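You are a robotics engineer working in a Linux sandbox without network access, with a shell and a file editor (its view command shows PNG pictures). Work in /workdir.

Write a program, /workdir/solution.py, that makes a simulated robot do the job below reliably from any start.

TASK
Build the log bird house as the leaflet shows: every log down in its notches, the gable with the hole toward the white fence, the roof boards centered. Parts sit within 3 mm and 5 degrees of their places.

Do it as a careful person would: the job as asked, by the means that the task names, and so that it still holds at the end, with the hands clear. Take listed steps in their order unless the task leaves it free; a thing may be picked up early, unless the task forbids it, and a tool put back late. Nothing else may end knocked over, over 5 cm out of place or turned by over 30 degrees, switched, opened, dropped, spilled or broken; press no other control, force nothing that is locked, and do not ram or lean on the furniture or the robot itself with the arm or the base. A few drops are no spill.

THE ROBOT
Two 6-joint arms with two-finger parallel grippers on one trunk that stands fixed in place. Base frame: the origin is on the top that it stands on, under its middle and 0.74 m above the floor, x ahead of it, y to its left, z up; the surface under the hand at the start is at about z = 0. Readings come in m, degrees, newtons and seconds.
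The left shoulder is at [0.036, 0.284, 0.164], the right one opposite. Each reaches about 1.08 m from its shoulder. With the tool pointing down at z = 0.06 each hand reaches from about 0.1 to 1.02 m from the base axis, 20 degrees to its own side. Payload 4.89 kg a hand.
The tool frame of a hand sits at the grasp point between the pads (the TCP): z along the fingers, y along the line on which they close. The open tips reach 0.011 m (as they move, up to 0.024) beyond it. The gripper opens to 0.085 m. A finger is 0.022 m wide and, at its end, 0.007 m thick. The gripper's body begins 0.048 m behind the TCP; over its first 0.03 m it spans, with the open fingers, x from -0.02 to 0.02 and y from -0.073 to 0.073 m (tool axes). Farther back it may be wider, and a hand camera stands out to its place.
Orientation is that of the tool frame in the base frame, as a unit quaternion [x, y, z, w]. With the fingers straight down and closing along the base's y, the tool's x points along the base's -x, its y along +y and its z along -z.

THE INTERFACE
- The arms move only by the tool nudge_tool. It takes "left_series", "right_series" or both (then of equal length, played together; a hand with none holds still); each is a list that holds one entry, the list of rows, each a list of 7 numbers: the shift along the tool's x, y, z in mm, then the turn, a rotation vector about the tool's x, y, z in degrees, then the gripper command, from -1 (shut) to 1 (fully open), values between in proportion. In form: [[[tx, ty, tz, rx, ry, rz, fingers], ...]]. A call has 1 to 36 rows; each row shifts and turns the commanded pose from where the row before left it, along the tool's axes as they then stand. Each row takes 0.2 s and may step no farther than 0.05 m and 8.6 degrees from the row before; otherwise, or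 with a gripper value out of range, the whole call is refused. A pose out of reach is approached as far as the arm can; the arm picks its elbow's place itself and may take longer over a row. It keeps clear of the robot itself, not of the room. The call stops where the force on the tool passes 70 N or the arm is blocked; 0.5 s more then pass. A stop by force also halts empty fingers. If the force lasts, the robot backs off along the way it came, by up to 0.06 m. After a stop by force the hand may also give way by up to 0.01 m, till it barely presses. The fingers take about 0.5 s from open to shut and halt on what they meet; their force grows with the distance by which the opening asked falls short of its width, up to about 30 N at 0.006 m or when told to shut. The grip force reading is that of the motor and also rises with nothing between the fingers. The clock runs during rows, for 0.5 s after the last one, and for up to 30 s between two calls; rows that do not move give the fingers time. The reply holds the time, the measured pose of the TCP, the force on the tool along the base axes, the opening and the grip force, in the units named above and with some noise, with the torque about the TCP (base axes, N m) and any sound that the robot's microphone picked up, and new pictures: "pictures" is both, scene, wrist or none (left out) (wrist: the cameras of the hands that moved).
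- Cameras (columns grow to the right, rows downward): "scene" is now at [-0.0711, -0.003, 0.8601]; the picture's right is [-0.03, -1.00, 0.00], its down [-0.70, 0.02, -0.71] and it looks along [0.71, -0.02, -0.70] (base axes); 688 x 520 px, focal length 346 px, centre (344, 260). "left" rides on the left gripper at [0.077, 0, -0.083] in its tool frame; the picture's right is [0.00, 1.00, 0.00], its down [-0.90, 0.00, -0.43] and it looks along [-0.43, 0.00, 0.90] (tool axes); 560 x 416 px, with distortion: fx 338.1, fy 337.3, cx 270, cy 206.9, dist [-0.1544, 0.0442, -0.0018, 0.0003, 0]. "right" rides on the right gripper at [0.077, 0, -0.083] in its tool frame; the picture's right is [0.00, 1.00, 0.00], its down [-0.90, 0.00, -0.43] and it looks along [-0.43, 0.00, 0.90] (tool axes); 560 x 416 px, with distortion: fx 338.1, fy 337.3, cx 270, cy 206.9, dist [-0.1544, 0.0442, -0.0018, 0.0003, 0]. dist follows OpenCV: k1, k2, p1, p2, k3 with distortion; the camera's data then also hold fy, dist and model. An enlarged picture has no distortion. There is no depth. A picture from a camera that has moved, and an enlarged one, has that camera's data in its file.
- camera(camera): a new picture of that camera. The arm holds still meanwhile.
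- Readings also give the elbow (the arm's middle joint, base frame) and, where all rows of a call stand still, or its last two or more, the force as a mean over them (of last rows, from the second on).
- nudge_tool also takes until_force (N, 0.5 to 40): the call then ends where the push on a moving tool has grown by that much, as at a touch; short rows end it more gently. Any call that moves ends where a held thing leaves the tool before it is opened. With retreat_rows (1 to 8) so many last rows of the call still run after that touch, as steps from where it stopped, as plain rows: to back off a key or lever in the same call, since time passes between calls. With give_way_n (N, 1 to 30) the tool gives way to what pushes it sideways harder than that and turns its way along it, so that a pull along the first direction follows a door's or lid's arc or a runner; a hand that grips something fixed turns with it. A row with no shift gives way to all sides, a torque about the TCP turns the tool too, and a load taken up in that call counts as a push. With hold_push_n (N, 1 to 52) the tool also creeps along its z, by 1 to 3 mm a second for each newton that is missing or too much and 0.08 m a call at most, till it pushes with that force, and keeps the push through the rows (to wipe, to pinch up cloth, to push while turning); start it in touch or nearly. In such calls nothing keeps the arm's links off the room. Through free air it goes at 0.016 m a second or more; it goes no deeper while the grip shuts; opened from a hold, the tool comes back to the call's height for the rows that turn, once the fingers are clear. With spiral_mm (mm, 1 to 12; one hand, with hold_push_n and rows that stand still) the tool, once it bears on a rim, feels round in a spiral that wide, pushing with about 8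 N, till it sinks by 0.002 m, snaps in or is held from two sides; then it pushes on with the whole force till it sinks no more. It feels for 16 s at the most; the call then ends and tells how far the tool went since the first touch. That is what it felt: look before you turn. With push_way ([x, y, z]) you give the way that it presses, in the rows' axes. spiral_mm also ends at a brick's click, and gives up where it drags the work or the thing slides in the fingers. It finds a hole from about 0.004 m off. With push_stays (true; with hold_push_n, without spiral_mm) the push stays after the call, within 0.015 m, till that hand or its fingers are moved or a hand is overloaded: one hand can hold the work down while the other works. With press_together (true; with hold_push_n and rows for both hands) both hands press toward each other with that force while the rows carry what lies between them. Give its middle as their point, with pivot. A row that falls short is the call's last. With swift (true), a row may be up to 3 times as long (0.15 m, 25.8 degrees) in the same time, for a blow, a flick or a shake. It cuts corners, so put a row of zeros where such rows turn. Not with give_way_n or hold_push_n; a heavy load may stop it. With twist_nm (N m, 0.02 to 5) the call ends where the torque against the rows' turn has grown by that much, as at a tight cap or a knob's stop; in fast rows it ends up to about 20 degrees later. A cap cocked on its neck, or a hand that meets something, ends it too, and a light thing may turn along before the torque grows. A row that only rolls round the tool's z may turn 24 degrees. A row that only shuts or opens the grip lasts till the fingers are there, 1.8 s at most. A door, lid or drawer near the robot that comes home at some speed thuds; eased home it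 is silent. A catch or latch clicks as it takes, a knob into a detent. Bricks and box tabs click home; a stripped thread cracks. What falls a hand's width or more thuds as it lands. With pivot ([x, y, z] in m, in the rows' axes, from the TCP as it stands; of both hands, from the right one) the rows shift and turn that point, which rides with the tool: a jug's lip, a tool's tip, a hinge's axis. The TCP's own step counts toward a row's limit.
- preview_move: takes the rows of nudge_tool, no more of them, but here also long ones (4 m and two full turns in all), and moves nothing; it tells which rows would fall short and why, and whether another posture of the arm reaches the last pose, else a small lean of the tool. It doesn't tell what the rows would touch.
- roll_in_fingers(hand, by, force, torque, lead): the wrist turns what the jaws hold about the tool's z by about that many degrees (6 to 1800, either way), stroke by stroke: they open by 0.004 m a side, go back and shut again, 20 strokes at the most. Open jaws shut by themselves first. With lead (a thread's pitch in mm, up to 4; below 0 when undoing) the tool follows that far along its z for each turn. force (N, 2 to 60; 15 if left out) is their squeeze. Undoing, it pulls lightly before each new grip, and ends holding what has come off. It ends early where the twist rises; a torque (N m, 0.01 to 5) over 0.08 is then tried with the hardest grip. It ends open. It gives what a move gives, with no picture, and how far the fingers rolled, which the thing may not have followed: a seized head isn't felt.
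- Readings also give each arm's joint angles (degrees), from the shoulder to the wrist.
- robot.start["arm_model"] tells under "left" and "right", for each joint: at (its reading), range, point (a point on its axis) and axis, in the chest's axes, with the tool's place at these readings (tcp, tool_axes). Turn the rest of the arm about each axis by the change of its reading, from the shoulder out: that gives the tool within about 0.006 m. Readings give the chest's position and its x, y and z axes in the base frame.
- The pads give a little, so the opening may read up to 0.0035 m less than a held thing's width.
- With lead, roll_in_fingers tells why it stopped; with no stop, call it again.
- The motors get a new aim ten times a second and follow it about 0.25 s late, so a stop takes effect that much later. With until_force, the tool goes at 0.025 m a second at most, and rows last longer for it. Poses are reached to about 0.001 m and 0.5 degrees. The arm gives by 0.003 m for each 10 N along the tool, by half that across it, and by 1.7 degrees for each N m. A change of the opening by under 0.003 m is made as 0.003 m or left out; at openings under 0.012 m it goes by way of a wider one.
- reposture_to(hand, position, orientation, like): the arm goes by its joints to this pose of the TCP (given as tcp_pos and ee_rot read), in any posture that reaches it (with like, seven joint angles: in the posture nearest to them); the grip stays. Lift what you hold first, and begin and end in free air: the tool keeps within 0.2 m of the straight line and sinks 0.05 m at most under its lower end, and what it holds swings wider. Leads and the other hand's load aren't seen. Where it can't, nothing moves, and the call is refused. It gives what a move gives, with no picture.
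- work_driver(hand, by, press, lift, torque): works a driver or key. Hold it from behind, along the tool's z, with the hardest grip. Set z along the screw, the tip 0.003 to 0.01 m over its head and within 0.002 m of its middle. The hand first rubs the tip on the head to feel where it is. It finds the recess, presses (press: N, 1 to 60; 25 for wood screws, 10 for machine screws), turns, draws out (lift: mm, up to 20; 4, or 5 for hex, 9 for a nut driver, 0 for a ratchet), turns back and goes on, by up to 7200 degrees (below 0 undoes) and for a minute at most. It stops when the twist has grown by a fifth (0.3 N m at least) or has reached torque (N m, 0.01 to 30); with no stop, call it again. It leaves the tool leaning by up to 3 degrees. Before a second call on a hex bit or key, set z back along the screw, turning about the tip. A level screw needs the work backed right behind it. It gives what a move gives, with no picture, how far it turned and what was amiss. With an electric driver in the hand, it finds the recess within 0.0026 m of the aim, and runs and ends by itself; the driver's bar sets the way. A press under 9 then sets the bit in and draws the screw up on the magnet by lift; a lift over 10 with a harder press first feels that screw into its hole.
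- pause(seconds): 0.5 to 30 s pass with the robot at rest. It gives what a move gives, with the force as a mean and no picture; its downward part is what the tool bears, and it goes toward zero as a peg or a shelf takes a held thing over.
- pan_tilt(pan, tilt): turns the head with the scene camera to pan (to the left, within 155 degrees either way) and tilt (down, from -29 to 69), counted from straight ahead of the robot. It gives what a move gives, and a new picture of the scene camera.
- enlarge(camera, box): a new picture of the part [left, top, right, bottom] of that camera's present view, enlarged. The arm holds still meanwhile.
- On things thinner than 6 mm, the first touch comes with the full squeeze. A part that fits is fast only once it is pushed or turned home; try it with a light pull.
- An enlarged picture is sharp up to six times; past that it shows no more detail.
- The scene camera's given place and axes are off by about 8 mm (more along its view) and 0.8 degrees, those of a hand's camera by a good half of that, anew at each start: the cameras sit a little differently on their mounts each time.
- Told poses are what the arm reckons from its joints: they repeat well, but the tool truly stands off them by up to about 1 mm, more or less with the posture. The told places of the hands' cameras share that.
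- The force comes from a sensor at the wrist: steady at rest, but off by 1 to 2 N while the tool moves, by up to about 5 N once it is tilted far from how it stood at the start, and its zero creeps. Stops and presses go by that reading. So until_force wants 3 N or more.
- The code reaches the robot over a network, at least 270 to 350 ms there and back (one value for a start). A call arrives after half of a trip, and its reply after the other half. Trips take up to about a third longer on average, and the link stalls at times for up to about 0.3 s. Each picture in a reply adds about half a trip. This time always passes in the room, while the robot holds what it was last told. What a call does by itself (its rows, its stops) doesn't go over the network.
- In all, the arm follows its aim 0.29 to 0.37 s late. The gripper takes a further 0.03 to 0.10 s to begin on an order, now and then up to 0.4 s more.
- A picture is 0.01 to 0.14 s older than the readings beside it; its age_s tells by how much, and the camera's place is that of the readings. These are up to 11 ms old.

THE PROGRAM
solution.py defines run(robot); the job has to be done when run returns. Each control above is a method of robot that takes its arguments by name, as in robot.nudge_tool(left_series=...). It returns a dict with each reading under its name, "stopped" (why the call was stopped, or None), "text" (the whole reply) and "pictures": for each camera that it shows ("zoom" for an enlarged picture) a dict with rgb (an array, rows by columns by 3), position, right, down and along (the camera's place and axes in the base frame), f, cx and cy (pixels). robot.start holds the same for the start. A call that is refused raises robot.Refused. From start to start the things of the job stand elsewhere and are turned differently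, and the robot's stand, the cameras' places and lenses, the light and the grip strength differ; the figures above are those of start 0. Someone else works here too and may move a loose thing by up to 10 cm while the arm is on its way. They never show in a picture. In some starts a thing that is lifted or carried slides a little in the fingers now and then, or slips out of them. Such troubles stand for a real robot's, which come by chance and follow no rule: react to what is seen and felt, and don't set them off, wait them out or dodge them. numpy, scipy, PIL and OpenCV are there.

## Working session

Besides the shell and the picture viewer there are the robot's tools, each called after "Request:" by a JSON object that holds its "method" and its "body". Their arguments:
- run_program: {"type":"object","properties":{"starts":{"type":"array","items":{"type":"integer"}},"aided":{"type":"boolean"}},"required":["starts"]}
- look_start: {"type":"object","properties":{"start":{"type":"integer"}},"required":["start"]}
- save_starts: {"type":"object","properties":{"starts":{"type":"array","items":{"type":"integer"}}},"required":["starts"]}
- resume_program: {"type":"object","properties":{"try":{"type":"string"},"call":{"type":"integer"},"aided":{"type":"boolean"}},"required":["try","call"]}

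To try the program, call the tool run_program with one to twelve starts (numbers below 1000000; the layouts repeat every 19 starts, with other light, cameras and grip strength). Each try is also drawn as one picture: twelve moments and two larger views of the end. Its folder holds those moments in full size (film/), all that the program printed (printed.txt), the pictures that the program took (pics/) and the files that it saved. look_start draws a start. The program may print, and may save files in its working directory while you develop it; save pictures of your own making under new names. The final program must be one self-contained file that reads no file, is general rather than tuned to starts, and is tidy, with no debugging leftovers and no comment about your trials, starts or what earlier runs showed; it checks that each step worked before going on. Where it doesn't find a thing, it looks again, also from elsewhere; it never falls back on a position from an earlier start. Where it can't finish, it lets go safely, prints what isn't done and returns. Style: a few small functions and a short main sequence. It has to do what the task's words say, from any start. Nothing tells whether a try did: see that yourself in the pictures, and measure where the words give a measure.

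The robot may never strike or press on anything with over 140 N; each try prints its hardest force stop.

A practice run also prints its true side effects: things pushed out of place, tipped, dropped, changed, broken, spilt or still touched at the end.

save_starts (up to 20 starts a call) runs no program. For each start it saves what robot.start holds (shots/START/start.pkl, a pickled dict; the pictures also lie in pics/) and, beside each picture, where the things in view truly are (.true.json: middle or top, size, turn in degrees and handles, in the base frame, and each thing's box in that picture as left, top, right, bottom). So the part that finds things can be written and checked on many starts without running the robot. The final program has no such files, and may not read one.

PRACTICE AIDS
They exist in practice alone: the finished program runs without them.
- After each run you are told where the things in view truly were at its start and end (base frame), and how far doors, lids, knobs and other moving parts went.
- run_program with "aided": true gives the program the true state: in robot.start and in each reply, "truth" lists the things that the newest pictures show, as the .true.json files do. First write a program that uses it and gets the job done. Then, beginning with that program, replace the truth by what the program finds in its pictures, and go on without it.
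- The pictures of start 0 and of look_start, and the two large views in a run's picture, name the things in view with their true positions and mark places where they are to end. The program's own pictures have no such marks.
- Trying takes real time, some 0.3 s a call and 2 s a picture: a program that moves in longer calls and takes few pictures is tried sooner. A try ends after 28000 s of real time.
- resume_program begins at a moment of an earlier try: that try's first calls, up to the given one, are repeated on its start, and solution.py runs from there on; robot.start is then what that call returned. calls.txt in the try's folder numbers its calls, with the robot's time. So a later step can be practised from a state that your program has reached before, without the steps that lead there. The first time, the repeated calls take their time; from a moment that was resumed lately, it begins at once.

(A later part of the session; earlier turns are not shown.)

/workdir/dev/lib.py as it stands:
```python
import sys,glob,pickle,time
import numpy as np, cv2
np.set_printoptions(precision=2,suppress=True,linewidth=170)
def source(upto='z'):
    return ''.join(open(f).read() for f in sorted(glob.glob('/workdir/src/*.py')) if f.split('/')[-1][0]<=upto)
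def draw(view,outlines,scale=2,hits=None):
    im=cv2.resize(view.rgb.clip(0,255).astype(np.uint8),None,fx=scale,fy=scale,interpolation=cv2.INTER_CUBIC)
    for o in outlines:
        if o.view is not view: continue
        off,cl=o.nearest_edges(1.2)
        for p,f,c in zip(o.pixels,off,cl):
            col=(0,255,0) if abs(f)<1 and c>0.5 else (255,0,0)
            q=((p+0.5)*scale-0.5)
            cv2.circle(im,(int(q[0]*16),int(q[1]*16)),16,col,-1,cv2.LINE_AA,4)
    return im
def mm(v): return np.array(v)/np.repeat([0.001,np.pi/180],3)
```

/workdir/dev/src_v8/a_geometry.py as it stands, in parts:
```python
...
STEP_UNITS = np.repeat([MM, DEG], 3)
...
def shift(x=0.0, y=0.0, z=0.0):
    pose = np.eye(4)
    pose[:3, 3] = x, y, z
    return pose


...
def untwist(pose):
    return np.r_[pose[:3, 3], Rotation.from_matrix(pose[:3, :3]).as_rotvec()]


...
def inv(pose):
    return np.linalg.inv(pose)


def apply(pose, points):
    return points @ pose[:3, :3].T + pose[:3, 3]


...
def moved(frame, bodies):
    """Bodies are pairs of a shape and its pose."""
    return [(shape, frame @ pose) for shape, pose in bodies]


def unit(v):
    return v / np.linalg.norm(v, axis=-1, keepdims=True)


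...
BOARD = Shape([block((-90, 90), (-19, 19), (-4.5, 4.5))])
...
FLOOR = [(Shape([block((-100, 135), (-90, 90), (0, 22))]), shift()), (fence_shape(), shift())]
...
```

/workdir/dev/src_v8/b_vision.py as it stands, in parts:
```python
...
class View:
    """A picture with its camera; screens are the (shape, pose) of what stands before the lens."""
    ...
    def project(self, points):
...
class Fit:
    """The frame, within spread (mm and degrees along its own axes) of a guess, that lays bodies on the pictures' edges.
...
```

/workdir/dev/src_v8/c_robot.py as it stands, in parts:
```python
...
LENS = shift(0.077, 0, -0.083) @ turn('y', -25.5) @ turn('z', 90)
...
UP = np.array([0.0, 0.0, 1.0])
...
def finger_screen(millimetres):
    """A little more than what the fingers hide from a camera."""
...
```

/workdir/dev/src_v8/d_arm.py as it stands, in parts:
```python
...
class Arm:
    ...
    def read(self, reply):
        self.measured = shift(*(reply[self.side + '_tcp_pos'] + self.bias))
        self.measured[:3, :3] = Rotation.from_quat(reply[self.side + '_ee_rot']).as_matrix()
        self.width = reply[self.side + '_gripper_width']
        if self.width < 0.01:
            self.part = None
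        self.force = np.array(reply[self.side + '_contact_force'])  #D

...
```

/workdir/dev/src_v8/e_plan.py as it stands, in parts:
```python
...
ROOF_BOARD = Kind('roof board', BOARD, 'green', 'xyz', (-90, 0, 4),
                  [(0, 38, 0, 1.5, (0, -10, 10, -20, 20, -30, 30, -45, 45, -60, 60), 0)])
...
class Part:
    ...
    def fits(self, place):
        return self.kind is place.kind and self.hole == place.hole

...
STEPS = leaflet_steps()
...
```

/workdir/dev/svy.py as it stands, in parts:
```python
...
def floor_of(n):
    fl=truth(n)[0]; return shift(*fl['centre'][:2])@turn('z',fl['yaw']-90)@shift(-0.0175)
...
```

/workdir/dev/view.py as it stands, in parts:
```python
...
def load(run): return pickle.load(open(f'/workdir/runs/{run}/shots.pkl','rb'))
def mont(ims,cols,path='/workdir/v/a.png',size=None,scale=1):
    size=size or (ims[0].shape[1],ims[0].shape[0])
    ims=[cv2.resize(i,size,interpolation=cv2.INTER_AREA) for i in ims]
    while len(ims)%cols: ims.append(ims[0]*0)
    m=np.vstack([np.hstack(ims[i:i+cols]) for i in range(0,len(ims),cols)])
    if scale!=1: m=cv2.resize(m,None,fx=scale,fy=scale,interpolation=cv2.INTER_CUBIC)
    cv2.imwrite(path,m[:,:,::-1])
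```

View /workdir/runs/021_start190/film.png

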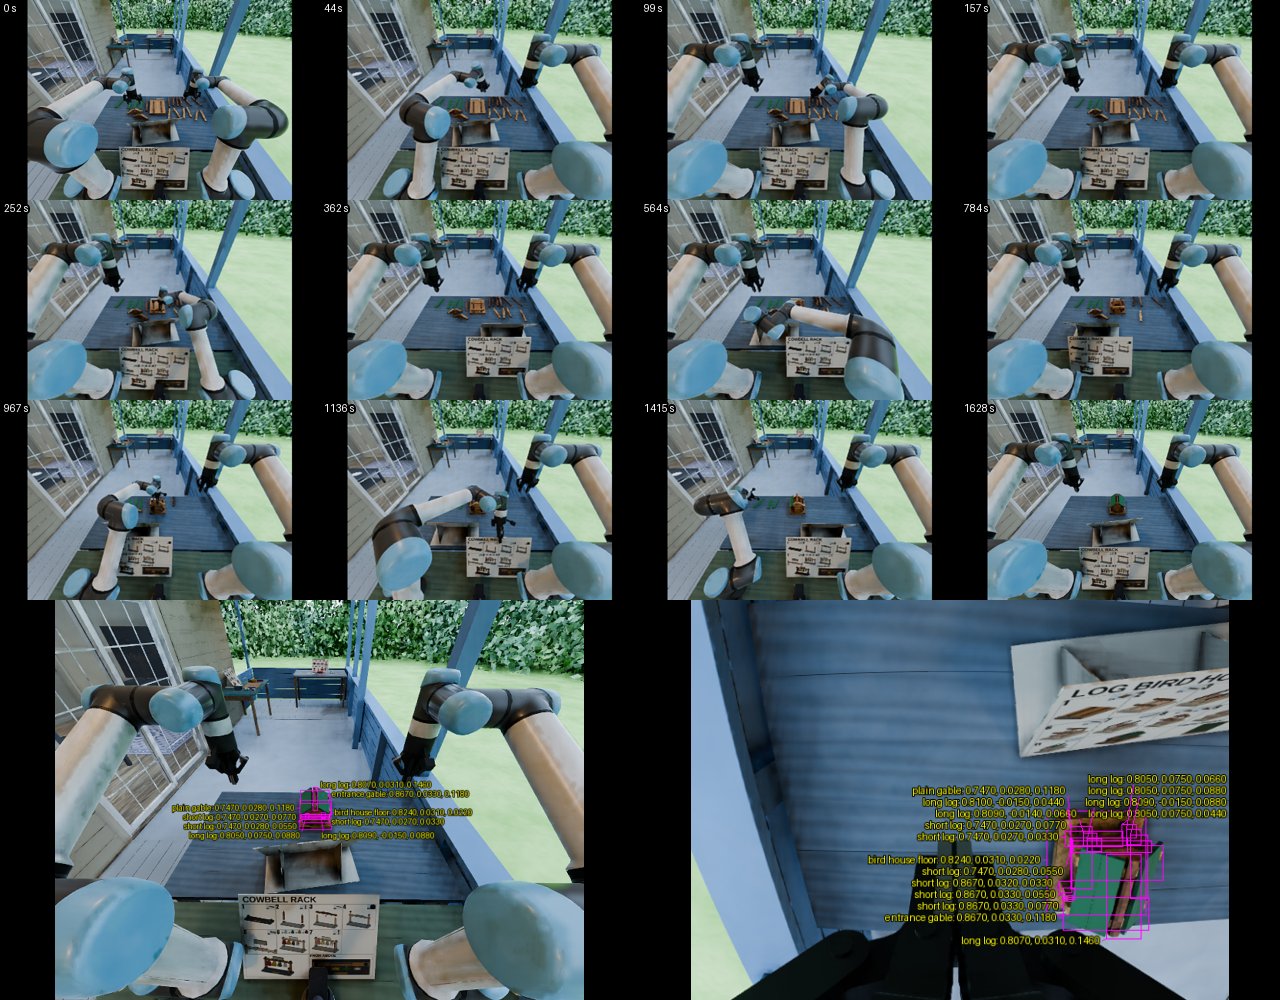

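```bash
cd /workdir; ls runs/021_start190/film runs/021_start190/pics | tail -22 | tr '\n' ' '; for r in runs/021*; do echo $r $(grep "seated" $r/out.txt | tail -4 | sed 's/ *seated//; s/  */ /g' | cut -d']' -f1 | tr '\n' '|'); done
```

```text
584_left.json 584_left.png 586_left.json 586_left.png 591_left.json 591_left.png 593_left.json 593_left.png 595_left.json 595_left.png 600_left.json 600_left.png 602_left.json 602_left.png 604_left.json 604_left.png 607_right.json 607_right.png 626_left.json 626_left.png 629_right.json 629_right.png runs/021_start190 0.65 [ 0.03 0.21 0.35 -0.19 0.09 -0.37| 0.62 [-0.42 -1.14 0.09 -0.03 -0.18 -0.56| 0.93 [ 0.73 0.71 -0.51 0. -0.05 -0.17| 0.92 [-0.06 -0.32 0.12 -0.06 -0.11 -0.24|
runs/021_start191 0.92 [-1.19 -0.34 -0.5 -0.06 0.19 0.11| 0.82 [-0.04 -0.17 -0.17 2.35 0.02 0.46| 0.89 [-1.39 0.11 -0.41 0.03 0.17 0.22| 0.92 [-1.2 -0.06 -0.29 -0.08 0.1 0.28|
runs/021_start192 0.73 [ 1.13 -0.14 -0.65 2.19 0.01 -0.52| 0.81 [-0.24 -0.54 -0.35 -0.02 -0.01 -0.31| 0.86 [ 2.05 -0.07 -0.84 0.14 -0.1 -0.2 | 0.94 [ 0.07 -0.49 -0.23 -0.01 -0.08 -0.35|
runs/021_start193 0.59 [ 0.56 -0.04 0.51 0.02 0.05 -0.04| 0.66 [-0.22 -0.17 -0.17 0.08 0.25 0.45| 0.86 [-0.03 0.69 -0.06 -0.03 -0. 0.17| 0.91 [-0.45 0.16 -0.2 -0.08 0.05 0.03|
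runs/021_start194 0.84 [ 0.76 -0.25 -0.49 -0.07 0.02 0.04| 0.89 [ 1.22 -0.45 -0.12 2.05 -0.06 0.09| 0.91 [-0.95 -0.17 -0.2 -0.03 -0.01 -0.1 | 0.85 [ 0.41 0.03 -0.42 0.06 -0.05 -0.06|
runs/021_start198 0.66 [-0.06 -0.69 0.15 -0.06 0.03 -0.15| 0.88 [ 0.02 -0.63 -0.61 -0.07 0.07 -0.07| 0.92 [ 0.29 0.1 -0.16 -0.03 0.01 -0.04| 0.94 [ 0.18 0.17 -0.42 0.03 -0. -0.02|
runs/021_start201 0.67 [-0.05 -0.7 0.56 0.01 0.09 0.12| 0.73 [-2.25 -0. 0.23 -0.18 -0. 0.21| 0.88 [ 0.12 -0.01 0.03 -0.04 0.15 0.07| 0.96 [-0.18 0.62 -0.12 -0.06 0.06 0.18|
runs/021_start202 0.85 [ 1.18 -0.12 -1.25 1.29 -0.6 -0.24| 0.83 [-0.26 -0.63 -0.09 2.18 -0.22 -0.04| 0.85 [ 0.37 1.05 -0.3 0.02 -0.04 -0.21| 0.92 [ 0.39 -0.63 -0.33 0. -0.07 -0.2 |
runs/021_start204 0.66 [-0.41 -0.84 0.16 0.15 0.3 0.31| 0.68 [-0.73 0.13 -0.47 0.19 0.1 0.48| 0.90 [-0.49 -0.39 -0.4 0.03 0.26 0.17| 0.94 [-0.23 0.35 -0.55 -0.02 0.1 0.23|
runs/021_start205 0.73 [-0.55 -0.12 -0.63 -0.09 0.1 -0.09| 0.89 [-0.66 -0.46 0.01 2.42 -0.08 0.11| 0.89 [-0.25 0.65 -0.33 -0.01 0.01 -0.11| 0.94 [ 0.1 -0.33 -0.03 -0.1 0.03 -0.22|
runs/021_start207 0.65 [-0.21 -0.79 0.26 -0.09 0.08 -0.06| 0.83 [ 0.09 -0.38 -0.29 0.1 0.02 -0.09| 0.93 [-0.17 0.11 -0.4 0.05 -0.08 0.05| 0.93 [-1.15 -0.2 -0.65 0.05 0.06 -0.15|
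runs/021_start208 0.89 [-0.87 -0.17 0.29 2.87 0.3 -0.08| 0.65 [-0.01 0.42 0.85 -3.45 -0.08 0.27| 0.92 [-0.13 -0.66 -0.12 -0. 0.16 -0.01| 0.91 [ 1.52 0.85 -0.26 -0.05 -0.06 0.19|
```

```bash
cd /workdir && cat > dev/roof.py <<'E'
# measures the four roof boards against the floor in the last three close views of a run (any build; needs only pics/)
exec(open('/workdir/dev/svy.py').read())
import glob,builtins
from PIL import Image
np.set_printoptions(precision=1,suppress=True,linewidth=200)
print=lambda *a:None
def pic(f):
    d=json.load(open(f[:-4]+'.json')); d={k:(np.array(v) if isinstance(v,list) else v) for k,v in d.items()}; d['rgb']=np.array(Image.open(f).convert('RGB')); return d
def view(f,mount=np.eye(4)):
    v=View(pic(f),mount); v.screens=[(finger_screen(0),v.told@inv(LENS))]; v.side='left' if 'left' in f else 'right'; return v
places=[p for s in STEPS for p in s]; ims=[]
for run in sys.argv[1:]:
    n=int(run.split('start')[1]); fs=sorted(glob.glob(f'/workdir/runs/{run}/pics/*_[lr]*.png'),key=lambda f:int(f.split('/')[-1].split('_')[0]))
    floor=floor_of(n); mid=apply(floor,UP*0.05); near=[]
    for f in fs[::-1][:14]:
        v=view(f); d=np.linalg.norm(v.pose[:3,3]-mid)
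        if 0.3<d<0.62 and unit(mid-v.pose[:3,3])@v.pose[:3,2]>0.93 and len(near)<3: near.append(v)
    house=FLOOR+[(p.kind.shape,p.pose) for p in places if p.kind is not ROOF_BOARD]; roof=[p for p in places if p.kind is ROOF_BOARD]
    for v in near:
        whole=Fit([v],house+[(BOARD,p.pose) for p in roof],floor,(15,15,8,1,1,3))
        fit=Fit([v],house,whole.pose,(3,3,3,0.7,0.7,1),moved(whole.pose,[(BOARD,p.pose) for p in roof]))
        v.pose=floor@inv(fit.pose)@v.pose; v.m=fit.match
    out=[];fits=[]
    for p in roof:
        others=moved(floor,house+[(BOARD,q.pose) for q in roof if q is not p])
        fit=Fit(near,[(BOARD,shift())],floor@p.pose,(8,3,2,2,1,2),others); fits.append(fit)
        e=untwist(inv(floor@p.pose)@fit.pose)/STEP_UNITS; out.append('%.2f %s %.1f'%(fit.match,e[:3],np.linalg.norm(e[3:])))
    builtins.print(run,len(near),np.array([v.m*100 for v in near]).round(),' | '.join(out),flush=True)
    for v in near[1:2]+near[:1]:
        c=v.project(apply(floor,UP*0.1)).round().astype(int); im=cv2.getRectSubPix(v.rgb.clip(0,255).astype(np.uint8),(300,260),tuple(map(float,c))); ims.append(im)
mont(ims,6,scale=0.85)
E
python3 dev/roof.py $(ls runs | grep 021_)
```

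```text
021_start190 3 [75. 72. 81.] 0.93 [ 0.3  0.1 -1.1] 0.5 | 0.91 [ 0.2  0.3 -0.2] 0.9 | 0.57 [-0.2 -1.  -0.5] 2.5 | 0.62 [-0.1 -0.6 -0.3] 1.2
021_start191 3 [75. 64. 71.] 0.89 [-0.9  0.5 -0.6] 1.1 | 0.90 [-1.2  0.2 -0.4] 1.1 | 0.82 [-0.6 -0.2 -0.6] 0.8 | 0.71 [-0.2  0.2  0.1] 2.7
021_start192 3 [77. 74. 80.] 0.94 [ 0.3 -0.3 -0.8] 0.4 | 0.88 [ 1.8  0.5 -0.8] 1.4 | 0.56 [ 0.1 -0.7  0.3] 1.9 | 0.56 [ 0.2 -0.4  0. ] 1.4
021_start193 3 [66. 73. 85.] 0.90 [-0.3  0.4 -0.6] 1.2 | 0.92 [ 0.5  0.5 -0.5] 1.2 | 0.57 [-0.4 -0.6 -0.1] 1.0 | 0.62 [ 0.9  0.2 -0.6] 1.3
021_start194 3 [80. 79. 77.] 0.86 [ 0.3  0.3 -0.5] 0.4 | 0.90 [-0.6 -0.  -0.5] 0.6 | 0.87 [ 0.6 -0.4 -0.7] 0.2 | 0.60 [ 1.6 -0.5  0.7] 0.6
021_start198 3 [71. 76. 82.] 0.92 [-0.1  0.  -0.6] 0.8 | 0.89 [ 0.3  0.9 -0.2] 0.3 | 0.90 [-0.3 -0.4  0. ] 2.8 | 0.63 [ 0.5 -0.5 -0.3] 1.8
021_start201 3 [76. 76. 71.] 0.87 [-0.6  0.5 -0.3] 0.6 | 0.96 [ 0.6 -0.2 -0.6] 0.3 | 0.65 [-0.7 -0.5 -0.5] 2.6 | 0.74 [-1.4 -0.8  0.5] 0.6
021_start202 3 [78. 75. 80.] 0.91 [ 0.5  0.1 -0.8] 0.3 | 0.91 [ 0.2  0.4 -0.4] 1.0 | 0.57 [ 1.3 -0.9 -0.4] 2.9 | 0.64 [-0.4 -0.1 -0.4] 0.8
021_start204 3 [78. 71. 83.] 0.87 [-1.3  0.4 -0.1] 0.7 | 0.93 [ 0.6  0.3 -0.7] 0.9 | 0.60 [-1.3  0.  -0.1] 1.3 | 0.64 [ 0.5 -0.4  0.1] 1.4
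021_start205 3 [80. 74. 75.] 0.88 [-1.6  0.4 -0.6] 0.6 | 0.94 [ 1.1  0.2 -0.1] 0.9 | 0.70 [-2.2 -0.4 -0.3] 1.3 | 0.80 [ 0.6 -0.   0.1] 2.4
021_start207 3 [73. 78. 82.] 0.93 [-0.7  0.3 -0.7] 0.5 | 0.93 [-0.7  0.3 -0.5] 0.9 | 0.62 [-1.  -0.2  0.6] 0.8 | 0.61 [1.2 0.1 1. ] 1.0
021_start208 3 [66. 66. 72.] 0.87 [-1.1 -0.4 -0.1] 0.5 | 0.91 [ 2.1  0.1 -0.7] 0.4 | 0.59 [-2.  -0.   0.6] 0.9 | 0.72 [ 0.9 -0.2  1.1] 2.6
```

View /workdir/v/a.png

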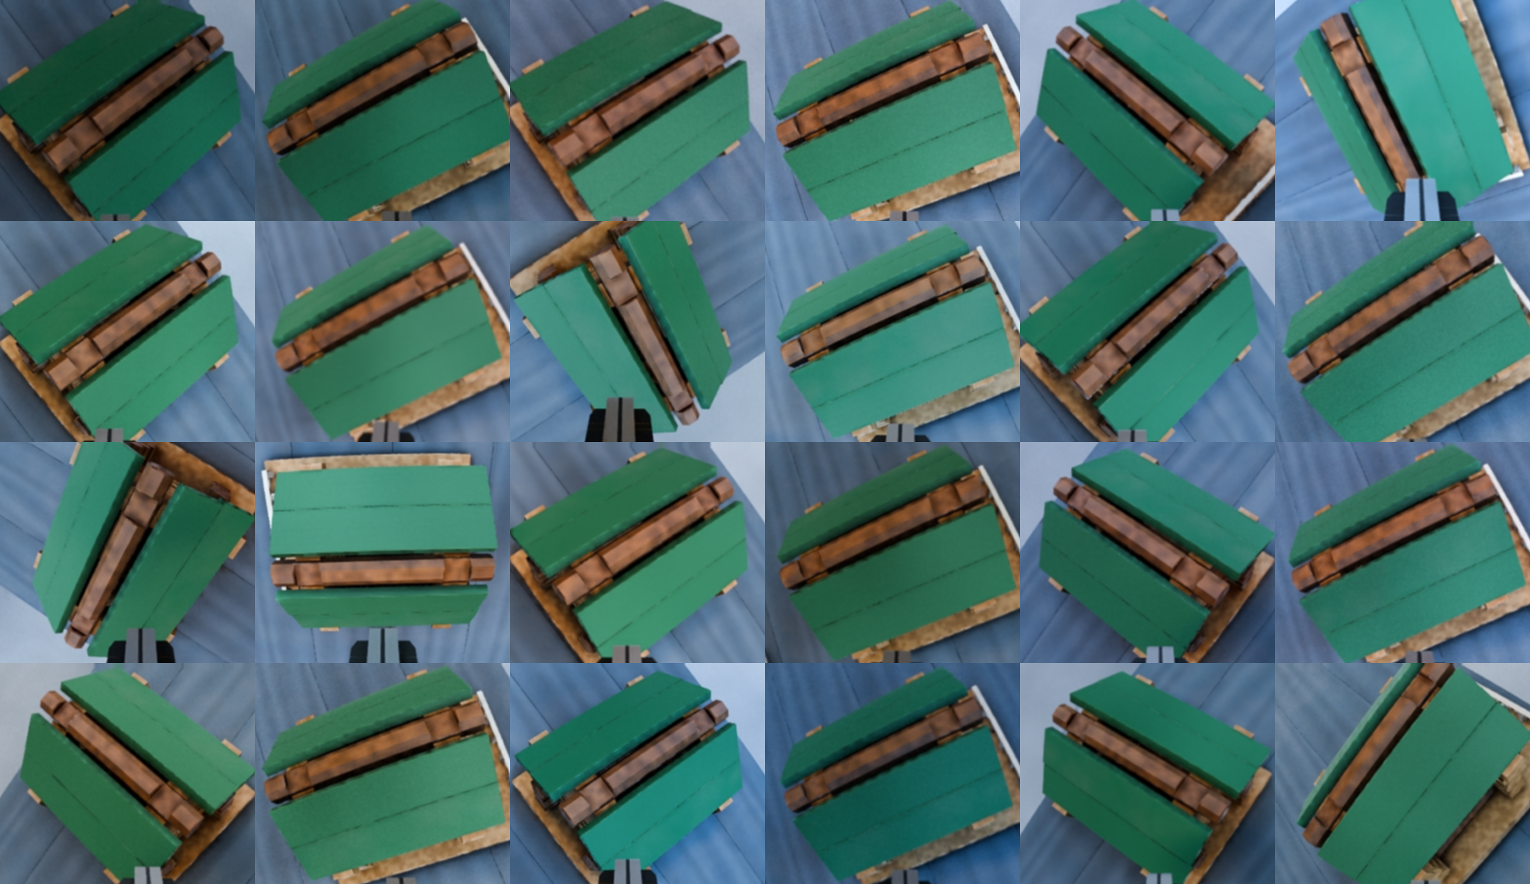

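```bash
cd /workdir; ls; wc -l src/*.py
```

```text
dev
pics
runs
shots
solution.py
src
start0
v
  218 src/a_geometry.py
  170 src/b_vision.py
  155 src/c_robot.py
  117 src/d_arm.py
  154 src/e_plan.py
  207 src/f_find.py
  309 src/g_bench.py
  177 src/h_choose.py
  238 src/i_work.py
   68 src/j_main.py
 1813 total
```

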